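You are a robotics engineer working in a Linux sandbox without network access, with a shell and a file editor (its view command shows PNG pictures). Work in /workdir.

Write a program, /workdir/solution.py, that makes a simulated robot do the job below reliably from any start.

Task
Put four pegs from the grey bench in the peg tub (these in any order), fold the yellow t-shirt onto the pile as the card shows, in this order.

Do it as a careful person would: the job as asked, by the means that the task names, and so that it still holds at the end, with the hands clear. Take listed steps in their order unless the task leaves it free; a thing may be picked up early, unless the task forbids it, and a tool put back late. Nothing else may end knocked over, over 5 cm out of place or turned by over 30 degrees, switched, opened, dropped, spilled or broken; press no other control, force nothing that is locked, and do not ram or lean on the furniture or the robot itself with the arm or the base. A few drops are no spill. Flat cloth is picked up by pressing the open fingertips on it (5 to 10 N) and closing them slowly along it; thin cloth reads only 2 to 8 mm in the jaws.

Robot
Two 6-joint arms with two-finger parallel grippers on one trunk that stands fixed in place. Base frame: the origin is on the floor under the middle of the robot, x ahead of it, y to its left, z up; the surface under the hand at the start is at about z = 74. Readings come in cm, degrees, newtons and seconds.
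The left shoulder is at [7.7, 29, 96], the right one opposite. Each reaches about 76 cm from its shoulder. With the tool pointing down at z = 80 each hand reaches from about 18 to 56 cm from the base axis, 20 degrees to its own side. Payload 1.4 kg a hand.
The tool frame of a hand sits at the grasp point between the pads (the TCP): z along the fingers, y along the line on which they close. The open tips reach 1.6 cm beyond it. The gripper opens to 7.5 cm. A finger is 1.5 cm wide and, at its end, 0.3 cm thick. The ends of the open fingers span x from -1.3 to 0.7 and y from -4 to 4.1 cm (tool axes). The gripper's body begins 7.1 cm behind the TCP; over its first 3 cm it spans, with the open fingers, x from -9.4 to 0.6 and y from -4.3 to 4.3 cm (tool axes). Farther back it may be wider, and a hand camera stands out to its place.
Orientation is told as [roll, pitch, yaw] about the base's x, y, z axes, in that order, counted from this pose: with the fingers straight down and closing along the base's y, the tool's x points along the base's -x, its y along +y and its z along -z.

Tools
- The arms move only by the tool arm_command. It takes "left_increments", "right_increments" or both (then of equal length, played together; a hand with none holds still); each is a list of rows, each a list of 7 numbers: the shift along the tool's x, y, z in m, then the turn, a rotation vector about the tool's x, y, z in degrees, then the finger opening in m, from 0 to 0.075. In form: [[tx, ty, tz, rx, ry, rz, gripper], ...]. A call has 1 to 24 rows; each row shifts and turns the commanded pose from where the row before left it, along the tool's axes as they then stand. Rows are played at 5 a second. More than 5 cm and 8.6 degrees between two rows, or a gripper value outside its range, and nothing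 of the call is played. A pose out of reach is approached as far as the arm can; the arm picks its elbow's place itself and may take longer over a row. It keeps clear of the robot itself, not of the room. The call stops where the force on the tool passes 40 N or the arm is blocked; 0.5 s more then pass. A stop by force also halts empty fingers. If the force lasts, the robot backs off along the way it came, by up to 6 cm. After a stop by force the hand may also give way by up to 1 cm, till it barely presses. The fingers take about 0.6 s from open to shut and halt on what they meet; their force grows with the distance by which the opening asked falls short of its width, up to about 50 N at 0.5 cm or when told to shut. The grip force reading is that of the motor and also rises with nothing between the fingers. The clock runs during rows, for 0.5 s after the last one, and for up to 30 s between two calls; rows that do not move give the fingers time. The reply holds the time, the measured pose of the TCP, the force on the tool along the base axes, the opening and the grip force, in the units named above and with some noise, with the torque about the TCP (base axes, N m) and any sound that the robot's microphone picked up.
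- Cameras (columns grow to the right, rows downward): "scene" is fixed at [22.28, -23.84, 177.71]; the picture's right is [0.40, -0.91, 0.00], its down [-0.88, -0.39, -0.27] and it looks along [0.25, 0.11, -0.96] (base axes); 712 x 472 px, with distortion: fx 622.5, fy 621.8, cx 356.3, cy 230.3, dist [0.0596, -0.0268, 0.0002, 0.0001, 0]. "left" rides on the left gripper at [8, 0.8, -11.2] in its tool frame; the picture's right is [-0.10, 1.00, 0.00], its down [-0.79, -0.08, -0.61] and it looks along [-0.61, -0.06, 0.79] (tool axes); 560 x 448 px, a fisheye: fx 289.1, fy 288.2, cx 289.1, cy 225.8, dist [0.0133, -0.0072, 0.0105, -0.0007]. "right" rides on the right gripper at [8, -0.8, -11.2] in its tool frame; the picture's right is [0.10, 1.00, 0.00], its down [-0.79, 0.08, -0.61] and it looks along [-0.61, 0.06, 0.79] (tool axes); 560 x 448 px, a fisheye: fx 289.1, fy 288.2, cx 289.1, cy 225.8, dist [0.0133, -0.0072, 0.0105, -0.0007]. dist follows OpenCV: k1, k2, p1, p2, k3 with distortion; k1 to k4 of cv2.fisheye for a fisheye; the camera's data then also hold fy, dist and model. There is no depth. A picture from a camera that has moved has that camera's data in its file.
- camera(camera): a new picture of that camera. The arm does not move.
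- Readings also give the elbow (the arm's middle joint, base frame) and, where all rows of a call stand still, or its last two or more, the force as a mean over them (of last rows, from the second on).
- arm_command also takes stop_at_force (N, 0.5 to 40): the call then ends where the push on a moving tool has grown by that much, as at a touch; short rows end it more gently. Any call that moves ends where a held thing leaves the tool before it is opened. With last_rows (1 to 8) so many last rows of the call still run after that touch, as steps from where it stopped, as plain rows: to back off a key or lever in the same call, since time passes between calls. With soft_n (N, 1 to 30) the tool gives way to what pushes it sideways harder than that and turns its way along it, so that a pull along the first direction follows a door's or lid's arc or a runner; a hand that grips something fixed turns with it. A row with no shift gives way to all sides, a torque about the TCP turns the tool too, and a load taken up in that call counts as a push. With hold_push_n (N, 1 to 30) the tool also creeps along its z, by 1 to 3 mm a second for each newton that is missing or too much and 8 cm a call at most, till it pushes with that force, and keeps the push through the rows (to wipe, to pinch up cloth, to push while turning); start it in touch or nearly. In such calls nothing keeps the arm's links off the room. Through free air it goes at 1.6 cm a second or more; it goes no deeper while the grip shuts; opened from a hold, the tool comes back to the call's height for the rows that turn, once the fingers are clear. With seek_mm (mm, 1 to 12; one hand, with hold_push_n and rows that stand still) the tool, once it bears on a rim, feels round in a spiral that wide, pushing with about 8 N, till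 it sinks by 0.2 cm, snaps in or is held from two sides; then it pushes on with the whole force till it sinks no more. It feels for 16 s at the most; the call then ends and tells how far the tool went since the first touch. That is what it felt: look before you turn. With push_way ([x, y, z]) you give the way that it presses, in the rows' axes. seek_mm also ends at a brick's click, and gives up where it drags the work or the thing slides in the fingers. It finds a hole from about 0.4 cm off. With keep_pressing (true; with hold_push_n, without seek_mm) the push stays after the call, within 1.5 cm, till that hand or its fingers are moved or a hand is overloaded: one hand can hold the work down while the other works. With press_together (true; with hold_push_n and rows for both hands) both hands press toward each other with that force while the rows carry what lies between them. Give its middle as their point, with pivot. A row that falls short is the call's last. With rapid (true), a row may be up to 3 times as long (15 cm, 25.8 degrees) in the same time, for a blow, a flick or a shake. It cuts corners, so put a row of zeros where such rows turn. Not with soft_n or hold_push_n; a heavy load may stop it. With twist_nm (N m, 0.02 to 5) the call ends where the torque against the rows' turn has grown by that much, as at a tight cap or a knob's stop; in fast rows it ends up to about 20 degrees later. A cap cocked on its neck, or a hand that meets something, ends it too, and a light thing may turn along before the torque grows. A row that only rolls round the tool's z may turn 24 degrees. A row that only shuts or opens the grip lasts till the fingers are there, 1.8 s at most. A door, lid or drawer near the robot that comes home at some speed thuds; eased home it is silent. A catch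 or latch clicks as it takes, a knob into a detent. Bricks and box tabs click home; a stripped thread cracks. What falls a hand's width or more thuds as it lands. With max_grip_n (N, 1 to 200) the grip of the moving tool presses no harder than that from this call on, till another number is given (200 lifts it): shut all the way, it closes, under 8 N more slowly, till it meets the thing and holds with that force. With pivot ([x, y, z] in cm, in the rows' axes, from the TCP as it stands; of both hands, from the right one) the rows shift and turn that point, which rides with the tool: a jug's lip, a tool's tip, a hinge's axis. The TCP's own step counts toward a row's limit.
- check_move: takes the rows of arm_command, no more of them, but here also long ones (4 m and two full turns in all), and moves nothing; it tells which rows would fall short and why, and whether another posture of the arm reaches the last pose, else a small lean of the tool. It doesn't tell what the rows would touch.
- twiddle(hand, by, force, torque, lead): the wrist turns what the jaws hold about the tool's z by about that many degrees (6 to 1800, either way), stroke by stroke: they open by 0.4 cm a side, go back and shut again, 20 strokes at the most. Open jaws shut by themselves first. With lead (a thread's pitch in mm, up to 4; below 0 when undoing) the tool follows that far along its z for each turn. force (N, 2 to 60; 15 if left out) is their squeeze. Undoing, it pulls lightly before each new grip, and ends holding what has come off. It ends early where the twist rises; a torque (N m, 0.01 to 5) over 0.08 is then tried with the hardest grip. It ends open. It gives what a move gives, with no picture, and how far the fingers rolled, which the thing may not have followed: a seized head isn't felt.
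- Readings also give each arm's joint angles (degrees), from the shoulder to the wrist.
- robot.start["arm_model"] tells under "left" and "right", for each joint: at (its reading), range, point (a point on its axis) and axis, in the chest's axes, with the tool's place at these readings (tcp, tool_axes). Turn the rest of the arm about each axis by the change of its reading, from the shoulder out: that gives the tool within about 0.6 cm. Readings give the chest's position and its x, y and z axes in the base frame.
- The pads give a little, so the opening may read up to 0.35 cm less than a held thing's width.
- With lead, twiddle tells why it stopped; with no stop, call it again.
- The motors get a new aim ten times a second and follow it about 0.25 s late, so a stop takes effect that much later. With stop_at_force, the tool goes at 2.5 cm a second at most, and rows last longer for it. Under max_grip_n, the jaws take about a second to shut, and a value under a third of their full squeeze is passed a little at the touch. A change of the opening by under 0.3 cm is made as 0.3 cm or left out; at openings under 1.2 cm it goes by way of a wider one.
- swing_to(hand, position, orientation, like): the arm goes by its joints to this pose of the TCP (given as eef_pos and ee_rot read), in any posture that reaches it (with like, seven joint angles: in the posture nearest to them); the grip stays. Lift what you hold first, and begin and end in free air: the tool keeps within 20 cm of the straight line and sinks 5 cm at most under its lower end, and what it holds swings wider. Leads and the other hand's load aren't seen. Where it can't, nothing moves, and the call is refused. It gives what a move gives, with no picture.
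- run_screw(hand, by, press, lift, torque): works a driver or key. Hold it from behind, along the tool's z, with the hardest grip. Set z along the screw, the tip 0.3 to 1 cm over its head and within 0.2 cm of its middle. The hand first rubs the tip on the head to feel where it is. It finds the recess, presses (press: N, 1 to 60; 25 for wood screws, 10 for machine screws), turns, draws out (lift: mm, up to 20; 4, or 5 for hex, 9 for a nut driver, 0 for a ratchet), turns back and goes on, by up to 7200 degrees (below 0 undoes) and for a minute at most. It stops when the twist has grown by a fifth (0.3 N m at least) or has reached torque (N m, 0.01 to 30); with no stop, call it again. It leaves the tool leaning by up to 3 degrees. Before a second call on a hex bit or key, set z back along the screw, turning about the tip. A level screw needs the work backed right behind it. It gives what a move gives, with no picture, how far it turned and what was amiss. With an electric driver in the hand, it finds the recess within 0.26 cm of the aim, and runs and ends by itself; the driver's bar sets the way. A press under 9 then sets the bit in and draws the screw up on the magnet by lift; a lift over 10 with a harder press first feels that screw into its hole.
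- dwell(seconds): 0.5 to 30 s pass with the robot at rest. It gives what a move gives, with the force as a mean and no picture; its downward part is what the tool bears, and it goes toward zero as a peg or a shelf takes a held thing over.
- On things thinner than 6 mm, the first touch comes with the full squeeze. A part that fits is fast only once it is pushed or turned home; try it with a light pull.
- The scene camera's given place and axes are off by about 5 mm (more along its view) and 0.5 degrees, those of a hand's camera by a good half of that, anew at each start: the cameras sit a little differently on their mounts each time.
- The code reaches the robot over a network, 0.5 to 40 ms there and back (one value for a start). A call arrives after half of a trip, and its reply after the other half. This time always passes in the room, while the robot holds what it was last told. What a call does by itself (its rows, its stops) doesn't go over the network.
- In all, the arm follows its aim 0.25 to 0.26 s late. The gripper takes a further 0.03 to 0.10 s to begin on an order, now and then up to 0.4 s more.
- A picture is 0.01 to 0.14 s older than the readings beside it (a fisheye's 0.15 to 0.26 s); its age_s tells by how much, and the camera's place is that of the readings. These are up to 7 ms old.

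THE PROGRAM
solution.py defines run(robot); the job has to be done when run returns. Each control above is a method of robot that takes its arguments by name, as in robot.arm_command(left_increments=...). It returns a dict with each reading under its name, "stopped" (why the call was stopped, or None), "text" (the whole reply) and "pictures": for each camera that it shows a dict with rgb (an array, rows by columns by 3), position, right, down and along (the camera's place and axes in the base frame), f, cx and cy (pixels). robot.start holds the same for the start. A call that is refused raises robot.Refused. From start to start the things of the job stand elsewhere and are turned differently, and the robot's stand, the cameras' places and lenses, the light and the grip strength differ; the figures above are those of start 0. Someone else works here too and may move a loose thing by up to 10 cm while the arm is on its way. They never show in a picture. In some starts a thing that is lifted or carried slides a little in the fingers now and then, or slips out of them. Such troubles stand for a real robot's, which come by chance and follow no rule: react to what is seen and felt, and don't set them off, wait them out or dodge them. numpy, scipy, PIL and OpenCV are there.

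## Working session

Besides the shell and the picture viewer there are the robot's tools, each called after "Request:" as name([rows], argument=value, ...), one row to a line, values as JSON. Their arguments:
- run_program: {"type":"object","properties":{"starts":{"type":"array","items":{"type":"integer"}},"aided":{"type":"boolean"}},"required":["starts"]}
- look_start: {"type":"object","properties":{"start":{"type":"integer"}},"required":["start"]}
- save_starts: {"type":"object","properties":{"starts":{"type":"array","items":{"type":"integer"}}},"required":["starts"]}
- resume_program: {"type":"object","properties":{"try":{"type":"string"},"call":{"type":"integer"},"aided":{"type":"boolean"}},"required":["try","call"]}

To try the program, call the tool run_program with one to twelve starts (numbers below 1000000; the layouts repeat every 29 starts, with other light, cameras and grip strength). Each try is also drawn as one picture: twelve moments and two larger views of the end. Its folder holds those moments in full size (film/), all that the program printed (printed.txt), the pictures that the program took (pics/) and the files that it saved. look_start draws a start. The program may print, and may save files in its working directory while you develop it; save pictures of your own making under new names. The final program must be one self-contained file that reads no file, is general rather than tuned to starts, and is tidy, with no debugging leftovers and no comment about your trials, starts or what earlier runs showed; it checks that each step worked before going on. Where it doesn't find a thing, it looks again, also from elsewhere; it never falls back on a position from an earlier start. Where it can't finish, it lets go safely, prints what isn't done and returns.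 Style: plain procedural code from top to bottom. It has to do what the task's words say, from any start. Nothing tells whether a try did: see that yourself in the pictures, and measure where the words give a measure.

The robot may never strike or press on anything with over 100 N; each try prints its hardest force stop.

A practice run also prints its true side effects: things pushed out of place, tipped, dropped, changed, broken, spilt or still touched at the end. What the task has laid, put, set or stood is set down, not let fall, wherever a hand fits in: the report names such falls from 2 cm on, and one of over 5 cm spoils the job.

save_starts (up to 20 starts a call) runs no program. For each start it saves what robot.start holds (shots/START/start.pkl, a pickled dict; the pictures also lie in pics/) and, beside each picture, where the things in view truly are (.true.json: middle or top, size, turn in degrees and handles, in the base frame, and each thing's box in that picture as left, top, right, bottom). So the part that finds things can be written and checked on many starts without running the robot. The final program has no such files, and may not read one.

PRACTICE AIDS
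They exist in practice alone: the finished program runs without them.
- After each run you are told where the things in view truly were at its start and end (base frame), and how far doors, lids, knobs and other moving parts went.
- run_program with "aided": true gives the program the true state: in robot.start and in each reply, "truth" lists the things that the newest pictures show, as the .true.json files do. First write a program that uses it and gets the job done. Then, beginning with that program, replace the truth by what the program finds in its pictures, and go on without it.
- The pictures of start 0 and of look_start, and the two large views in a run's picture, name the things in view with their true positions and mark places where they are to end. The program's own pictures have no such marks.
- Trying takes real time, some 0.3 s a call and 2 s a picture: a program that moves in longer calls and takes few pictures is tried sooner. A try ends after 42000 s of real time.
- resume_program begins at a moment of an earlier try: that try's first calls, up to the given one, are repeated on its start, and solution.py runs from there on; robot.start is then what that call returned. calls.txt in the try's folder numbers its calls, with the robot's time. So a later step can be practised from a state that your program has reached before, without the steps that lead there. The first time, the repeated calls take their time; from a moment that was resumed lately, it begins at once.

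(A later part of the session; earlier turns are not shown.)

```bash
cd /workdir; for s in 177 179 181 183 184 192 195 196 198 202; do echo == $s; awk '/checkpoint flat/{p=1} /checkpoint hem|trouble/{if(p&&/trouble/)print; p=0} p' runs/036_start$s/log.txt | cut -d' ' -f2- | grep -v "^press\|^seen\|checkpoint\|^first" | sed -E 's/(\.[0-9])[0-9]+/\1/g; s/\.0([], ])/\1/g' | awk '/^flap/{printf "\n%s",$0; next} /^hem fold/{printf "\n%s",$0; next} /^packet/{printf "\n%s",$0; next} {printf " | %s",$0}' | cut -c1-260; echo; done | sed 's/shifts/s/; s/edges/e/'
```

```text
== 177

flap right 1 2.5 15.2 7.2 12.4 0 9.5 | s [0.2,0,0] | shut 0.2 | e [[-14.8,-14.8,-15,-15.2,-17.2,-19.5,4.5],[7.5,8,8.8,10,20.5,18.2,12]]
flap right 1 28.5 20.8 8.8 20.1 22.5 7.6 | s [0,-0.2,0] | shut 0.2 | e [[-15.2,-15.2,-15.2,-15.2,-15.8,-19.5,-5],[7,7.2,8,8.2,8.2,9.2,10.2]]
flap left -1 2.5 15.5 7.2 12.8 0 13.2 | s [0,0,0] | shut 0.3 | e [[-6.8,-7.5,-8,-10,-18.2,-17.8,-5.2],[6.5,7.2,7.8,7.8,8.2,9,10.5]]
flap right -1 29 20.2 8.6 19.5 45 21.4 | s [0,0,0] | shut 0.2 | e [[-6.8,-7.5,-8,-8,-9.2,-9.5,-5.2],[6.5,7.2,7.5,8.5,8.2,9.2,10.2]]
hem fold [[56.5,5],[56.8,-6]] 37 4.8 True True | s [0.2,-0.2,0] [-0.2,-1.5,0] | shut 0.3 0.0 | shut 0.3 0.0 | shut 0.3 0.0 | trouble the cloth could not be pinched
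flap right 1 2.5 15.5 7.2 12.8 0 11.0 | s [0.2,0,0] | shut 0.2 | e [[-14.5,-14.5,-15,-15.2,-20,-20.5,1.8],[7.5,8.2,10,11.5,18.2,18.5,10.8]]
flap right 1 29.5 20.6 8.8 19.8 22.5 7.6 | s [0,0,0] | shut 0.4 | e [[-16,-15.2,-15.2,-15,-15.2,-18.8,-16],[6.2,7.2,7.8,9,9,8.8,10]]
flap left -1 2.5 15.8 7.2 13.5 0 13.1 | s [0,0.2,0] | shut 0.3 | e [[-7.2,-7.8,-8.2,-9.8,-16.8,-18.2,-11.5],[6,7.2,7.5,8.2,8.5,9.2,9.8]]
flap right -1 31 18.3 8.4 16.2 45 22.6 | s [0,0,0] | shut 0.6 | e [[-7.2,-7.8,-8,-8,-8.5,-7.8,-8],[6,7.2,7.8,9.5,9.8,10,10.2]]
hem fold [[56.6,5.8],[57.5,-5.2]] 37 4.6 True True | s [0,0,0] [-0.2,-1,0] | shut 0.4 0.2
packet [39.6,-1.1] 195.5 [[-9,-8.8,-8.5,-8.8,-9.5,-10.2,-6.2,4.5],[8.8,8.8,8.2,8.8,8.5,8.5,8.5,6.5]] [[0,0,-0.2,0,0],[18.5,19.5,20.8,21.8,20.8]]

== 179

flap right 1 2.5 15.2 7.2 12.4 0 18.6 | s [0,-0.5,0] | shut 0.3 | e [[-14.5,-14.2,-14.5,-14.5,-17.5,-20.2,-0],[7.2,7.8,8.5,9.5,15.2,17.8,0]]
flap right 1 31 17.4 8.8 13.4 45 3.3 | s [0.2,-0.5,0] | shut 0.4 | e [[-15.5,-15.5,-15.2,-15.2,-16,-20,-11.8],[6,7,7.8,8,8,8.5,8.2]]
flap left -1 2.5 15.2 7.2 12.4 0 24.8 | s [0.2,0.2,0] | shut 0.4 | e [[-7,-7.2,-7.8,-9.8,-17.5,-17.5,-9.8],[5.5,6.5,7.5,7.8,8,8.2,8.5]]
flap left -1 29.5 19 9.3 15.6 45 12.5 | s [0.5,0.2,0] | shut 0.4 | e [[-6.8,-7,-7.8,-7.8,-8.5,-9,-8.2],[5.8,6.8,7.8,7.8,7.8,8,8.8]]
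hem fold [[67.1,2.4],[66.6,-8.6]] 37 2 True True | s [0.5,0,0] [0,-0.2,0] | shut 0.3 0.2
packet [47.9,-3.1] 184.6 [[-7.8,-8.2,-8.2,-9,-9.8,-9.8,5.2,-0],[7.8,8.2,8.2,8.5,8.5,9,8.8,0]] [[1.8,0,0,0,1.5],[17.5,18.5,18.2,18.8,19.5]]

== 181

flap left 1 2.5 14.3 7.2 12.4 0 12.3 | s [0,0,0] | shut 0.4 | e [[-13.5,-14,-14.2,-14.8,-18.8,-20.8,-13.2],[6,6.5,7.5,10.5,17.5,18,9.8]]
flap left 1 29.5 20.2 8.8 18.9 45 4.4 | s [-0.2,0.2,0] | shut 0.4 | e [[-15.2,-15.2,-15.2,-15,-17.8,-20.8,-16.5],[4.5,5.2,6.8,8,8.5,8.2,9.2]]
flap left -1 2.5 15.2 7.2 12.4 0 13.3 | s [0.5,0.5,0] | shut 0.2 | e [[-8.2,-8.2,-10.5,-13.8,-19.5,-20.2,-11.8],[4,5.5,6.8,7.8,8,7.8,8]]
flap left -1 29.5 21 9.3 19.6 45 8.4 | s [0,-0.2,0] | shut 0.3 | e [[-8.2,-8.5,-9.2,-9,-9,-9.5,-9.8],[4,5.2,6.5,8.2,8,8,8]]
hem fold [[62.4,22.2],[58.6,11.9]] 37 0.6 True True | s [0.5,0,0] [0.5,0,0] | shut 0.2 0.2
packet [42.8,24] 162 [[-8.5,-8.5,-8.5,-9,-9.5,-9.8,-9.8,-0],[8.5,8.8,8.5,8.2,8,8,7.2,0]] [[0.2,0,0,0,0.5],[20.2,20.5,20.5,20.8,18]]

== 183

flap right 1 2.5 16 7.2 13.8 0 22.1 | s [0,-0.5,0] | shut 0.3 | e [[-15,-15,-15,-14.5,-15.8,-17.2,-12.5],[6.8,7.5,8.2,10.8,17.5,17,11.2]]
flap left 1 30.5 16.4 8.8 13.2 45 3.1 | s [0.5,-0.5,0] | shut 0.6 | e [[-14.8,-15.2,-15.5,-15.5,-16.8,-18.8,-15],[7,7.8,8,8.5,8.2,8,8]]
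flap left -1 2.5 15 7.2 12.4 0 17.0 | s [0.2,0.2,0] | shut 0.2 | e [[-7,-8,-10,-13.8,-17.8,-17.5,-11.2],[6.8,7.5,8,8.5,8.2,7.8,7.5]]
flap left -1 28.5 18.3 9.3 14.3 45 1.5 | s [0,0.2,0] | shut 0.6 | e [[-7.2,-8,-7.5,-8,-8.2,-9,-9.8],[6.8,7.5,8,8.5,8.2,7.8,7.2]]
hem fold [[65.4,9.1],[64,-2.4]] 37 0 True True | s [0.8,-0.2,0] [0.2,-1.2,0] | shut 0.3 0.2
packet [45.8,3.9] 175 [[-8.5,-8.5,-8.5,-8.5,-8.5,-8.8,-8.8,2.8],[8.8,8.8,8.5,8.5,8.5,8.5,8,3]] [[0,0.2,-0.2,0,0],[21,20.5,20.8,21,19]]

== 184

flap right 1 2.5 16.2 7.2 14.3 0 11.7 | s [0.5,-0.2,0] | shut 0.2 | e [[-15,-15,-15,-14.8,-17.8,-17.8,-9],[6.2,7,8.8,11.2,17.2,16.5,4.5]]
flap left 1 31 18.4 8.8 15.4 22.5 13.7 | s [0,0,0] | shut 0.4 | e [[-15,-15,-15.2,-15.2,-18.2,-18.2,-12.8],[6.2,7,7.8,8.8,9,9.2,9.2]]
flap left -1 2.5 15.5 7.2 12.8 0 8.1 | s [0,0.5,0] | shut 0.2 | e [[-8.5,-8.8,-9.2,-11.2,-16.5,-18,-9.5],[4.8,6,7.5,8.2,9,9.5,10.2]]
flap left -1 31.5 17.7 8.1 15.3 22.5 10.8 | s [0,0,0] | shut 0.3 | e [[-8.5,-8.5,-8.5,-8.2,-8.2,-8.2,-8.5],[5,6.2,7.5,8.5,9,9.5,10.2]]
hem fold [[55.8,10.2],[56,-0.8]] 37 5.7 True True | s [0.2,0.5,0] [0.5,-0.2,0] | shut 0 0.3 | shut 0.2 0.3
packet [41.8,4.4] 183 [[-8.2,-8.2,-8.8,-9.2,-9.5,-9.8,-9.5,4.8],[9.5,9.2,8.5,8,8,8,8.2,5.2]] [[0.2,0,0,0,0.2],[19.8,21.2,20.8,21.5,19.8]]

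== 192

flap right 1 2.5 15 7.2 12.4 0 26.2 | s [-0.5,0,0] | shut 0.3 | e [[-13.8,-14.8,-14.8,-14.8,-14.8,-18,-0],[6.5,7,8.2,9.8,14.8,18,0]]
flap left 1 32 17.8 8.8 14.1 45 9.0 | s [0,-0.2,0] | shut 0.3 | e [[-13.5,-15.5,-15.2,-15.2,-15.2,-18.2,3.5],[5.5,6.2,7,7.2,8,8.8,8.8]]
flap left -1 2.5 14.8 7.2 12.4 0 18.6 | s [0,0.2,0] | shut 0.4 | e [[-6.2,-6.8,-8,-9.5,-14.2,-18.2,3.5],[5.5,6.2,7,7,7.8,9,7.2]]
flap left -1 31 18.3 9 14.9 45 3.3 | s [-0.2,0,0] | shut 0.2 | e [[-6.2,-6.8,-8.2,-8.8,-8.8,-8.8,3.5],[5.5,6.2,7,6.8,7.8,8.8,6.5]]
hem fold [[65.3,10.8],[66.4,-0.2]] 37 3.5 True True | s [-0.2,0.2,0] [-0.5,-0.8,0] | shut 0.2 0.2
packet [48.1,5.7] 185.6 [[-8.5,-8.5,-8.8,-8.8,-8.5,-8.8,4.8,-0],[7.8,8.5,8.5,9.2,10,10.5,9.8,0]] [[0.5,0,0,0,1.5],[17.2,17.5,18,18.8,19.8]]
flap right 1 2.5 14.4 7.2 12.4 0 31.8 | s [-1.2,-1,0] | shut 0.3 | e [[-14,-14.2,-14.2,-14.5,-15.5,-17.5,-0.8],[6.5,7.5,8.2,10,12,16.5,11]]
flap left 1 33.5 16.5 8.8 13.2 45 5.2 | s [0,0,0] | shut 0.3 | e [[-15.5,-15.2,-15.5,-15.2,-16,-18.2,-4.2],[5.2,6.2,7.2,7.8,8,7.8,7.2]]
flap left -1 2.5 15.5 7.2 12.8 0 18.6 | s [0,0,0] | shut 0.3 | e [[-8,-8.2,-8.2,-10.8,-14.8,-17.5,-4.2],[3.2,5,6.2,7.5,7.8,7.5,7]]
flap left -1 31 17.8 9.3 13.3 45 3.4 | s [-0.2,0,0] | shut 0.2 | e [[-8,-8.2,-8.2,-8.5,-8.8,-8.5,-4.2],[3.5,5,6.5,7.5,7.8,7.8,7.2]]
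hem fold [[64.5,15.1],[66.7,4.2]] 37 2 True True | s [-0.5,0.5,0] [-1,-0.8,0] | shut 0.2 0.2
packet [46,7] 190.6 [[-8.2,-8.8,-8.8,-8.2,-8.8,-0.8,-0,-0],[7.8,8.5,8.5,8.5,8.5,8.8,0,0]] [[0,0,0,0,1.2],[14.5,15.2,16,17.5,18.5]]

== 195

flap right 1 2.5 15.5 7.2 12.8 0 12.8 | s [-0.5,-0.2,0] | shut 0.2 | e [[-15,-15.8,-15.8,-15.2,-18.2,-18.5,-12.5],[7.8,8,8.5,9.8,19.8,17,11]]
flap right 1 29 19.5 8.8 17.6 45 3.3 | s [-0.2,-0.2,0] | shut 0.2 | e [[-14,-15.2,-15.2,-15.2,-19.5,-19.5,-14],[8.8,8.5,8.8,8.5,8,9.2,10.5]]
flap left -1 2.5 14.4 7.2 12.4 0 26.2 | s [-0.2,-0.2,0] | shut 0.1 | shut 0.3 | e [[-5.8,-7.2,-10,-16.2,-18,-16,-9.8],[7.2,7.5,8,8.5,8.2,9.2,9.8]]
flap right -1 27 18 8.7 14.7 45 5.3 | s [-0.2,-0.2,0] | shut 0.3 | e [[-5.5,-6.5,-8.8,-9,-9.2,-9.2,-10],[7.2,7.5,8,8.5,8.2,9,9.8]]
hem fold [[64.2,-5],[62.6,-15.9]] 37 0 True True | s [0.5,-0.2,0] [-0.2,-1,0] | shut 0.2 0.2
packet [40.8,-3.7] 193.5 [[-10.5,-10.2,-10,-9.5,-9.5,-9.2,-8.5,3],[7,7.2,8.5,9,9.8,10.5,10,4.2]] [[-0.8,0,0.2,0,5.8],[19.2,20.5,20.5,22.2,20]]

== 196

flap right 1 2.5 16 7.2 13.8 0 20.1 | s [0.2,-0.5,0] | shut 0.2 | e [[-13.8,-13.8,-14.2,-14.5,-18.2,-17.5,-11],[6.8,8,9.2,11,15,17,11]]
flap right 1 31.5 16.8 8.8 13.2 45 6.6 | s [0,0,0] | shut 0.6 | e [[-15.8,-15.5,-15.8,-15.2,-18.8,-17.5,-14.2],[4.8,5.5,6.2,7.2,8,9,9.2]]
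flap left -1 2.5 15 7.2 12.4 0 23.2 | s [0,-0.5,0] | shut 0.3 | e [[-6.8,-6.8,-7.5,-11,-15.8,-16.2,-10.8],[4.8,5.5,6,6.5,7.5,8.8,8.2]]
flap right -1 30 16.7 9.1 12.6 45 8.4 | s [-0.2,-0.2,0] | shut 0.3 | e [[-6.8,-6.8,-7.5,-7.8,-8,-8.5,-9.5],[4.8,5.5,6,6.5,6.5,8.8,8]]
hem fold [[65.8,6],[65.4,-5]] 37 0 True True | s [0,0.2,0] [0.5,-0.2,0] | shut 0.2 0.2
packet [45.6,-1.7] 178.1 [[-8.5,-8.5,-8.8,-8.5,-9,-9,-7.2,-0],[6.5,7.5,8.5,9,8.8,8.8,7.8,0]] [[0.2,-0.2,0,-0.2,5.8],[18.5,20.5,20.8,20.2,18.5]]

== 198

flap right 1 2.5 14.2 7.2 12.4 0 20.2 | s [0.5,-0.2,0] | shut 0.3 | e [[-14.5,-14.2,-14.5,-14.8,-17,-20.8,-12.5],[5.8,6.5,7.2,9.5,13.8,17,11.2]]
flap right 1 31 16.9 8.8 13.2 45 5.1 | s [0.2,0.5,0] | shut 0.4 | e [[-15.8,-15.2,-15.2,-15.5,-16.5,-19.8,-14.5],[4.5,5.5,6.5,6.5,6.8,8.2,9]]
flap left -1 2.5 15.8 7.2 13.3 0 21.7 | s [-0.5,0,0] | shut 0.3 | e [[-7.2,-6.8,-7.8,-10.2,-16.5,-16.8,-10.2],[4.2,5.2,6.2,6.5,6.8,8,8.8]]
flap left -1 29 18.9 9.3 15.4 45 8.1 | s [0,0.5,0] | shut 0.4 | e [[-7.2,-6.8,-7.2,-8.2,-8.5,-9.2,-9.2],[4,5,6,6.5,6.8,8,8.5]]
hem fold [[64.6,6.5],[63.9,-4.5]] 37 0 True True | s [-0.2,0.8,0] [0.2,-0.8,0] | shut 0 0.0 | shut 0.2 0.0 | shut 0.2 0.2
packet [44.6,-0.2] 178.6 [[-8.8,-9.5,-9,-8.5,-8,-6.8,-4.2,-0],[7.5,8.2,9,9.2,9,7.5,-1.5,0]] [[-0.5,0,0.8,-0.2,2],[13.5,20.5,18.5,18,15.2]]
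flap right 1 2.5 15.2 7.2 12.4 0 20.1 | s [0.2,-0.5,0] | shut 0.3 | e [[-14.2,-14,-14.2,-13.8,-14.8,-18,-10.2],[7,7.5,8.5,10.5,15.5,16.5,9]]
flap right 1 31.5 15.3 8.8 13.2 45 3.3 | s [0.2,0.5,0] | shut 0.4 | e [[-15.2,-15.2,-15.5,-15.2,-15.5,-18.5,-13.5],[5.5,6,6.2,6.2,6.2,6.8,7.2]]
flap left -1 2.5 15.2 7.2 12.4 0 21.9 | s [-0.5,0,0] | shut 0.3 | e [[-6.8,-7,-7.8,-10.8,-15.8,-16.2,-10.2],[4.8,5.5,6,6,5.8,6.2,6.2]]
flap left -1 29.5 17.8 9.3 13.1 45 11.4 | s [0,0.2,0] | shut 0.6 | e [[-6.8,-7,-8,-9,-9,-8.8,-9.2],[4.8,5.5,6,6,5.8,6.2,6]]
hem fold [[65.7,7.2],[65.9,-3.8]] 37 0 True True | s [-0.2,1,0] [0,-0.8,0] | shut 0 0.0 | shut 0 0.0 | shut 0.1 0.2 | STOP stopped in row 15 (left hand): the held thing left the tool; the commanded pose is now the measured one [] [-47.9,28.5,118.9,31.2,10

== 202

flap right 1 2.5 16.2 7.2 14.3 0 26.3 | s [0,-0.2,0] | shut 0.2 | e [[-14.5,-14.5,-14.5,-14.8,-18,-18.5,-0],[6.5,7.2,8,9.5,15.2,17.5,0]]
flap left 1 31 18.2 8.8 14.9 45 6.0 | s [0,0,0] | shut 0.3 | e [[-15.5,-15.5,-15.2,-15.2,-15.8,-18.2,-15.2],[5.2,6,7,7.5,7.8,8.5,8.8]]
flap left -1 2.5 15.8 7.2 13.3 0 19.8 | s [0.5,-0.2,0] | shut 0.2 | e [[-8.5,-8.8,-9,-9.5,-15.2,-17.2,-11],[4,5.5,6.5,7.2,8,8.8,8.2]]
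flap left -1 31 17.4 9.3 12.4 45 0.1 | s [0.2,0,0] | shut 0.7 | e [[-8.5,-8.8,-9,-9.5,-9,-9,-9.8],[4,5.5,6.5,7.2,8,8.8,8.5]]
hem fold [[66.6,11.1],[66.4,0.1]] 37 2.5 True True | s [0.2,-0.5,0] [0.8,-0.8,0] | shut 0.3 0.2
packet [48.3,5.9] 181.3 [[-8.8,-9,-9,-9,-8.8,-9.5,3.2,-0],[8.5,9,9.2,9.5,9.2,9,9.5,0]] [[-0.2,0.2,0,0,0.5],[18.8,18.5,18.5,19.2,20]]
```

```bash
cd /workdir && cat dev/mk.sh && cat src/a_core.py
```

```text
#!/bin/bash
# mk.sh [extra dev files...] : src/*.py + hooks + extras -> solution.py
cd /workdir; cat src/*.py dev/hooks.py $(for e in "$@"; do echo dev/$e.py; done) > solution.py; python3 -c "import ast;ast.parse(open('solution.py').read())"; date
"""Put four pegs in the tub, then fold the yellow t-shirt onto the pile as the card shows.

Lengths are in cm and angles in degrees, in the base frame. Arm postures are six joint angles.
"""
import itertools

import cv2
import numpy as np
from scipy import ndimage, optimize
from scipy.spatial.transform import Rotation

HANDS = ("left", "right")
OTHER = {"left": "right", "right": "left"}
BASE = {"left": np.array([6.0, 30.0, 96.0]), "right": np.array([6.0, -30.0, 96.0])}
PLATE = np.array([16.7, 44.0, 86.0])
JOINT_LOW = np.array([-140.0, -80.0, 18.0, -85.0, 8.0, -115.0])
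JOINT_HIGH = np.array([140.0, 112.0, 170.0, 84.0, 172.0, 115.0])
TUCKED = np.array([0.0, 92.0, 76.0, 90.0, 0.0])
ALL_ROUND = np.arange(-180, 180, 5.0)
UP = np.array([0.0, 0.0, 1.0])
DOWN = np.diag([-1.0, 1.0, -1.0])
BENCH = 74.0
PEG_SEEN = BENCH + 1.0
TUB_HEIGHT = 4.5
TUB_RADIUS = 5.6
TUB_SEEN = BENCH + 3.6
PILE_SEEN = BENCH + 3.5
CARD_SLOPE = 2.7
PEGS = 4
PEG_OPENING = 3.6
LENGTH, BREADTH = 43.5, 30.6
FOLDED = np.array([22.0, 18.0])
PINCH = 3.5
PRESS = 0.65
HEM_SHIFT = 37.0
AT_HEM, AT_SLEEVE = 7.2, 8.8
DRAG_PRESS = 1.0
WIDE = 7.4
FOLD_TRIES = 3

# What the hand hides in the picture of its own camera.
SHUT_FINGERS = np.array([[284, 184], [306, 184], [372, 285], [384, 322], [425, 332], [425, 448], [150, 448],
                         [150, 332], [200, 322], [214, 285]])
OPEN_FINGERS = np.array([[205, 170], [390, 165], [505, 305], [480, 448], [110, 448], [95, 315]])

# Top views of the bench are images on this grid: rows run toward the robot, columns to its right.
CELL = 0.25
GRID_X, GRID_Y = np.meshgrid(np.arange(100, -25, -CELL), np.arange(75, -100, -CELL), indexing="ij")
GRID = np.stack([GRID_X, GRID_Y], -1)

# Balls that cover the hand (tool frame) and the arm as they are, and as the robot keeps them off its other arm.
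HAND_BALLS = np.array([[-1.5, 2.5, -3], [-1.5, -2.5, -3], [-7.5, 2.5, -9], [-7.5, -2.5, -9], [-1.5, 2.5, -9],
                       [-1.5, -2.5, -9], [8.3, 0, -11.6], [3.5, 0, -12], [-4.45, 0, -13]])
BALL_RADII = np.array([2.0] * 8 + [4.5] * 10)
ZONE_BALLS = np.array([[-1, 4.8, -1.2], [-1, -4.8, -1.2], [-9.6, 6.4, -8.9], [-9.6, -6.4, -8.9], [-0.6, 6.7, -10.4],
                       [-0.6, -6.7, -10.4], [-4.4, 3.6, -17.8], [-4.4, -3.6, -17.8], [8.9, 0, -13], [-8.4, 0, -19.8]])
ZONE_RADII = np.array([1.5, 1.5, 1.6, 1.6, 1.3, 1.3, 3.2, 3.2, 1.9, 4.6, 2.9, 5.7, 4.8, 4.8, 4.8, 9, 6, 5, 5])
ON_ROBOT = 3

state = {}


class Trouble(Exception):
    """A step could not be planned or did not work."""


# ---------------------------------------------------------------- geometry

def vec(*values):
    return np.array(values, float)


def norm(v):
    return np.linalg.norm(v, axis=-1)


def unit(angle):
    return np.stack([np.cos(np.radians(angle)), np.sin(np.radians(angle))], -1)


def heading(v):
    return np.degrees(np.arctan2(v[..., 1], v[..., 0]))


def wrap(angle, period=360):
    return (angle + period / 2) % period - period / 2


def short_of(room, margin):
    return np.clip(margin - room, 0, None)


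def at(xy, z):
    """Points with these ground positions and heights."""
    xy, z = np.broadcast_arrays(np.asarray(xy, float), np.asarray(z, float)[..., None])
    return np.concatenate([xy, z[..., :1]], -1)


def turned(rotvec):
    rotvec = np.asarray(rotvec, float)
    return Rotation.from_rotvec(rotvec.reshape(-1, 3), degrees=True).as_matrix().reshape(rotvec.shape + (3,))


def placed(shape, origin, angle):
    """A flat shape, its first axis turned to this angle and its origin put there; one for each origin."""
    origin, angle = np.asarray(origin)[..., None, :], np.asarray(angle)[..., None]
    return origin + shape[:, :1] * unit(angle) + shape[:, 1:] * unit(angle + 90)


def cell(xy):
    row = np.clip(np.rint((GRID_X[0, 0] - xy[..., 0]) / CELL), 0, GRID_X.shape[0] - 1)
    column = np.clip(np.rint((GRID_Y[0, 0] - xy[..., 1]) / CELL), 0, GRID_X.shape[1] - 1)
    return np.nan_to_num(row).astype(int), np.nan_to_num(column).astype(int)


def depth(mask):
    """For each cell, how far it lies inside the mask; below zero outside of it."""
    inside = cv2.distanceTransform(mask.astype(np.uint8), cv2.DIST_L2, 5)
    outside = cv2.distanceTransform((~mask).astype(np.uint8), cv2.DIST_L2, 5)
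    return np.clip(np.where(mask, inside - 0.5, 0.5 - outside) * CELL, -200, 200)


def opened(mask, radius):
    return depth(depth(mask) > radius) > -radius


def closed(mask, radius):
    return depth(depth(mask) > -radius) > radius


def patches(mask, least):
    """The connected parts of a mask with at least this area, the largest first."""
    count, labels, stats, _ = cv2.connectedComponentsWithStats(mask.astype(np.uint8))
    order = sorted(range(1, count), key=lambda k: -stats[k, 4])
    return [labels == k for k in order if stats[k, 4] * CELL ** 2 >= least]


# ---------------------------------------------------------------- the arms

def tool(yaw, tilt=0.0, toward=None):
    """Tool axes: fingers down, turned by yaw, then tilted so that they point toward that heading."""
    yaw, tilt, toward = np.broadcast_arrays(yaw, tilt, yaw if toward is None else toward)
    return turned(at(unit(toward - 90.0), 0) * tilt[..., None]) @ turned(UP * yaw[..., None]) @ DOWN


def bearing(hand, xy):
    return heading(np.asarray(xy)[..., :2] - BASE[hand][:2])


def chain(hand, joints):
    """TCP, tool axes and the places of shoulder, elbow, wrist and last joint."""
    base, shoulder, elbow, pitch, swing, roll = np.moveaxis(np.radians(joints), -1, 0)[..., None]
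    out = np.concatenate([np.cos(base), np.sin(base), 0 * base], -1)
    side = np.cross(UP, out)
    upper, fore, link = (out * np.sin(t) + UP * np.cos(t)
                         for t in (shoulder, shoulder + elbow - 0.2402, shoulder + elbow + pitch))
    places = [BASE[hand] + 2 * out]
    for length, way in ((26.4, upper), (25.22, fore), (7.41, link)):
        places.append(places[-1] + length * way)
    z = link * np.sin(swing) + side * np.cos(swing)
    x = np.cross(side, link)
    x = x * np.cos(roll) + np.cross(z, x) * np.sin(roll)
    return places[-1] + 16.6 * z + 4.45 * x, np.stack([x, np.cross(z, x), z], -1), places


def pose_of(hand, joints):
    return chain(hand, joints)[:2]


def solve(hand, tcp, axes, limited=True):
    """The joints that give this pose; NaN where there are none."""
    x, z = axes[..., 0], axes[..., 2]
    last = tcp - 16.6 * z - 4.45 * x - BASE[hand]
    base = heading(last)
    out, side = at(unit(base), 0), at(unit(base + 90), 0)
    pitch = np.arctan2((z * out).sum(-1), z[..., 2]) % (2 * np.pi)
    far = (last * out).sum(-1) - 2 - 7.41 * np.sin(pitch)
    high = last[..., 2] - 7.41 * np.cos(pitch)
    bend = np.arccos(np.clip((far ** 2 + high ** 2 - 26.4 ** 2 - 25.22 ** 2) / (2 * 26.4 * 25.22), -1, 1))
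    shoulder = np.arctan2(far, high) - np.arctan2(25.22 * np.sin(bend), 26.4 + 25.22 * np.cos(bend))
    unrolled = np.cross(side, out * np.sin(pitch)[..., None] + UP * np.cos(pitch)[..., None])
    roll = np.arctan2((x * np.cross(z, unrolled)).sum(-1), (x * unrolled).sum(-1))
    swing = np.arccos(np.clip((z * side).sum(-1), -1, 1))
    joints = np.degrees(np.stack([np.radians(base), shoulder, bend + 0.2402, pitch - shoulder - bend - 0.2402,
                                  swing, roll], -1))
    if limited:
        motors = joints - state["offsets"][hand]
        beyond = (np.minimum(motors, joints) < JOINT_LOW) | (np.maximum(motors, joints) > JOINT_HIGH)
        joints[beyond.any(-1) | (bend < 0.2) | (motors[..., 2] - motors[..., 1] > 175)] = np.nan
    return joints


def balls(hand, joints, cover=HAND_BALLS):
    """Middles of the balls that cover a hand and its arm."""
    tcp, axes, (shoulder, elbow, wrist, last) = chain(hand, joints)
    arm = [last, wrist] + [wrist + (elbow - wrist) * k for k in (0.25, 0.5, 0.75, 1)]
    arm += [elbow + (shoulder - elbow) * k for k in (0.33, 0.67, 1)]
    return np.concatenate([tcp[..., None, :] + cover @ np.swapaxes(axes, -1, -2), np.stack(arm, -2)], -2)


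def on_plate(points):
    """Whether these places are over the robot's own top plate."""
    return (points[..., 0] < PLATE[0]) & (abs(points[..., 1]) < PLATE[1])


def set_heights(heights):
    """Keep a map of how high things stand, widened for each size of ball."""
    heights = np.where(on_plate(GRID), np.maximum(heights, PLATE[2] + 1.5), heights)
    state["heights"] = {}
    for radius in set(BALL_RADII):
        disc = cv2.getStructuringElement(cv2.MORPH_ELLIPSE, (2 * int(radius / CELL) + 1,) * 2)
        state["heights"][radius] = cv2.dilate(heights.astype(np.float32), disc)


def headroom(hand, joints):
    """How far the hand and arm, but for the fingertips, stay above everything; below zero if out of reach."""
    middles = balls(hand, joints)
    room = [middles[..., k, 2] - radius - state["heights"][radius][cell(middles[..., k, :])]
            for k, radius in enumerate(BALL_RADII[:-ON_ROBOT])]
    as_read = balls(hand, joints - state["offsets"][hand], ZONE_BALLS)[..., :-ON_ROBOT, :]
    as_read[..., 1] = abs(as_read[..., 1])
    off_plate = (norm(np.maximum(as_read - PLATE, 0)) - ZONE_RADII[:-ON_ROBOT]).min(-1)
    return np.nan_to_num(np.minimum(np.min(room, 0), 4 * (off_plate - 0.7)), nan=-99)


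def leeway(hand, joints, other=None):
    """How far the whole hand and arm stay off everything, the other arm included."""
    other = aim_joints(OTHER[hand]) if other is None else other
    tcp = pose_of(hand, joints)[0]
    tips = tcp[..., 2] - 2.6 - state["heights"][4.5][cell(tcp)]
    apart = gap({hand: joints, OTHER[hand]: other}) - 2.5
    return np.nan_to_num(np.min([headroom(hand, joints), tips, apart], 0), nan=-99)


def gap(joints):
    """How far the two arms stay apart, both truly and by their motors' readings."""
    gaps = []
    for read in (0, 1):
        left, right = (balls(hand, joints[hand] - read * state["offsets"][hand], ZONE_BALLS) for hand in HANDS)
        apart = norm(left[..., :, None, :] - right[..., None, :, :]) - ZONE_RADII - ZONE_RADII[:, None]
        gaps.append(apart.min((-1, -2)) + 2 * (1 - read))
    return np.nan_to_num(np.minimum(*gaps), nan=-99)


def postures(hand, tcp, yaw, margin=0.3):
    """For each point, joints that put the TCP there, as upright and as near to this yaw as they can; else NaN."""
    tilts = np.r_[np.arange(0, 50, 3.0), np.arange(50, 111, 6.0), -8, -16, -24, 10, 20, 30, 40, 50]
    inward = np.arange(len(tilts)) >= len(tilts) - 5
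    facing = bearing(hand, tcp)[..., None]
    roll = np.clip(wrap(np.asarray(yaw)[..., None] - facing), -105, 105)
    joints = solve(hand, tcp[..., None, :], tool(facing + roll, tilts, np.where(inward, 180, facing)))
    cost = np.where(headroom(hand, joints) > margin, abs(tilts) + 2 * short_of(joints[..., 2], 30), np.inf)
    best = np.take_along_axis(joints, cost.argmin(-1)[..., None, None], -2)[..., 0, :]
    return np.where(np.isfinite(cost.min(-1))[..., None], best, np.nan)


def tip_drop(axes, opening):
    """How far the lowest fingertip is under the TCP."""
    x, y, z = np.moveaxis(axes[..., 2, :], -1, 0)
    return np.maximum(0.8 * x, -0.7 * x) + abs(y) * (opening / 2 + 0.2) - 1.6 * z


def choices(*options):
    """Every combination of these options, as one flat array for each."""
    return [grid.ravel().astype(float) for grid in np.meshgrid(*options)]


def read_pose(hand):
    reply = state["reply"]
    axes = Rotation.from_euler("xyz", reply[hand + "_ee_rot"], degrees=True).as_matrix() @ DOWN
    return vec(*reply[hand + "_eef_pos"]), axes


def read_joints(hand):
    """Where the joints truly are."""
    return solve(hand, *read_pose(hand), limited=False) + state["offsets"][hand]


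def aim_joints(hand):
    """Where the joints were last told to be."""
    return solve(hand, *state["aim"][hand], limited=False) + state["offsets"][hand]


def aim_point(hand):
    return pose_of(hand, aim_joints(hand))[0]


def lag(hand):
    """How far the TCP stays off its aim."""
    return pose_of(hand, read_joints(hand))[0] - aim_point(hand)


def width(hand):
    return state["reply"][hand + "_width"]


def holds(hand):
    return width(hand) > 0.05 and state["opening"][hand] == 0


# ---------------------------------------------------------------- moving

def between(ways, shares):
    """Postures at these places along a list of postures, counted in steps of the list."""
    return np.stack([np.interp(shares, np.arange(len(ways)), joint) for joint in np.transpose(ways)], -1)


def paced(ways, step):
    """Rows of postures for each hand that follow its way at an even speed, the hands in step."""
    count = len(next(iter(ways.values()))) - 1
    shares = np.linspace(0, count, 30 * count + 1)
    effort = np.full(len(shares) - 1, 1e-6)
    for hand, way in ways.items():
        tcp, axes = pose_of(hand, between(way, shares))
        turn = Rotation.from_matrix(np.swapaxes(axes[:-1], 1, 2) @ axes[1:]).magnitude()
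        effort = np.max([effort, norm(np.diff(tcp, axis=0)) / step, np.degrees(turn) / 7.9], 0)
    total = np.concatenate([[0], np.cumsum(effort)])
    shares = np.interp(np.linspace(0, total[-1], int(np.ceil(total[-1])) + 1)[1:], total, shares)
    return {hand: between(way, shares) for hand, way in ways.items()}


def move(*legs, step=4.6, opening=None, rest=0, **options):
    """Play legs of {hand: postures to pass}, with the fingers going to this opening, then rest some rows."""
    ways = {hand: [aim_joints(hand)] for hand in legs[0]}
    for leg in legs:
        for hand, rows in paced({h: [ways[h][-1], *leg[h]] for h in leg}, step).items():
            ways[hand] += list(rows)
    ways = {hand: np.array(way[1:] + way[-1:] * rest) for hand, way in ways.items()}
    if opening is not None:
        state["opening"].update(dict.fromkeys(ways, opening))
    while len(next(iter(ways.values()))):
        rows = {hand + "_increments": rows_through(hand, way[:24]) for hand, way in ways.items()}
        ways = {hand: way[24:] for hand, way in ways.items()}
        reply = state["reply"] = state["robot"].arm_command(**rows, **options)
        if reply["stopped"] or "out of reach" in reply["text"]:
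            log("STOP", reply["stopped"], [l for l in reply["text"].split("\n") if "reach" in l], *map(aim_joints, ways))  #dev
            state["adrift"] |= set(ways)
            if reply["stopped"] or max(norm(lag(hand)) for hand in ways) > 3.5:
                state["aim"].update({hand: read_pose(hand) for hand in ways})
                raise Trouble(reply["stopped"] or "a move fell short")


def rows_through(hand, way):
    """The rows that take a hand from its aim through these postures, the last of which becomes its aim."""
    rows = []
    for goal in zip(*pose_of(hand, way - state["offsets"][hand])):
        (tcp, axes), state["aim"][hand] = state["aim"][hand], goal
        turn = Rotation.from_matrix(axes.T @ goal[1]).as_rotvec(degrees=True)
        rows.append(np.r_[(goal[0] - tcp) @ axes / 100, turn, state["opening"][hand] / 100].tolist())
    return rows


def anchor(hand):
    """Tell a hand its aim outright, as rows that fall short leave the robot with another aim than the program's."""
    tcp, axes = state["aim"][hand]
    angles = Rotation.from_matrix(axes @ DOWN).as_euler("xyz", degrees=True)
    try:
        state["reply"] = state["robot"].swing_to(hand=hand, position=tcp.tolist(), orientation=angles.tolist(),
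                                                 like=list(state["reply"][hand + "_joint angles"]))
        state["adrift"].discard(hand)
    except state["robot"].Refused:
        state["aim"][hand] = read_pose(hand)
    log("anchor", hand, hand in state["adrift"], lag(hand))  #dev


def grip(hands, opening, rest=0, **options):
    move({hand: [aim_joints(hand)] for hand in hands}, opening=opening, rest=rest, **options)


def tilted(hand, tcp, axes):
    """The joints for these poses, with the tool tilted outward as far as it must be; NaN where that does not help."""
    tilts = turned(at(unit(bearing(hand, tcp) - 90), 0)[..., None, :] * np.arange(0, 60, 2.0)[:, None])
    options = solve(hand, tcp[..., None, :], tilts @ axes[..., None, :, :])
    first = np.isnan(options[..., 0]).argmin(-1)
    return np.take_along_axis(options, first[..., None, None], -2)[..., 0, :]


def raised(hand, joints, rise):
    """The posture that much straight above this one; None if there is none."""
    tcp, axes = pose_of(hand, joints)
    joints = tilted(hand, tcp + UP * rise, axes)
    return None if np.isnan(joints[0]) else joints


def route(hand, start, goal, other):
    """Legs of a way between two postures that is clear of the room and of the other arm; None if there is none."""
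    ends = [pose_of(hand, joints)[0] for joints in (start, goal)]
    tucked = [np.r_[joints[0], TUCKED] for joints in (start, goal)]
    best = -np.inf, None
    for height, detour in itertools.product((0, 83, 88, 95), ([], tucked, tucked[:1], tucked[1:])):
        lifts = [raised(hand, joints, max(0, height - tcp[2])) for joints, tcp in zip((start, goal), ends)]
        if any(lift is None for lift in lifts):
            continue
        room = leeway(hand, between([lifts[0], *detour, lifts[1]], np.linspace(0, len(detour) + 1, 60)), other).min()
        if room > best[0] + 0.3:
            best = room, [lifts[0]], detour + [lifts[1]], [goal]
        if best[0] > 1.5:
            break
    if best[0] < min(0, gap({hand: start, OTHER[hand]: other}) - 2.5) - 0.5:
        return None
    legs = []
    for leg in best[1:]:
        if abs(leg[-1] - start).max() > 0.01 or len(leg) > 1:
            legs.append({hand: leg})
        start = leg[-1]
    return legs or [{hand: [goal]}]


def parked(hand):
    return np.r_[60 if hand == "left" else -75, TUCKED]


def travel(goals, opening=None, rest=0):
    """Take the hands to these postures one after the other, by way of their parking places if need be."""
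    for hand in sorted(state["adrift"]):
        anchor(hand)
    aside = [[]] + [[(hand, parked(hand)) for hand in hands] for count in (1, 2)
                    for hands in itertools.permutations(HANDS, count) if not any(map(holds, hands))]
    for first, then in itertools.product(aside, itertools.permutations(goals.items())):
        places, trips = {hand: aim_joints(hand) for hand in HANDS}, []
        for hand, goal in first + list(then):
            trips.append(route(hand, places[hand], goal, places[OTHER[hand]]))
            places[hand] = goal
            if trips[-1] is None:
                break
        else:
            for legs in trips:
                move(*legs, opening=opening if list(legs[0])[0] in goals else None, rest=rest)
            return
    raise Trouble("there is no clear way for the hands")


def rise(hands, height, opening=None):
    """Lift these hands straight up, as far as they can go."""
    goals = {}
    for hand in hands:
        lifts = (raised(hand, aim_joints(hand), height * share) for share in (1, 0.6, 0.3))
        goals[hand] = [next((lift for lift in lifts if lift is not None), aim_joints(hand))]
    move(goals, opening=opening)


def park(hand):
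    """Take a hand out of the way, to its own side."""
    if abs(parked(hand) - aim_joints(hand)).max() > 8:
        travel({hand: parked(hand)})


def wake(robot):
    state.clear()
    state.update(robot=robot, reply=robot.start, offsets={}, skew={}, tint={}, mount={}, adrift=set())
    state["misses"] = dict.fromkeys(HANDS, 0)
    for hand in HANDS:
        state["offsets"][hand], state["skew"][hand], state["tint"][hand] = np.zeros(6), np.zeros(3), np.zeros(3)
        tcp, axes = read_pose(hand)
        picture = robot.start["pictures"][hand]
        state["mount"][hand] = (picture["position"] - tcp) @ axes, axes.T @ frame_of(picture)
    state["aim"] = {hand: read_pose(hand) for hand in HANDS}
    state["opening"] = {hand: min(width(hand), 7.5) for hand in HANDS}
    far = np.min([norm(GRID - BASE[hand][:2]) for hand in HANDS], 0)
    set_heights(np.clip(BENCH + CARD_SLOPE * np.maximum(far - 54, GRID_X - 58), BENCH + 7, BENCH + 27))
```

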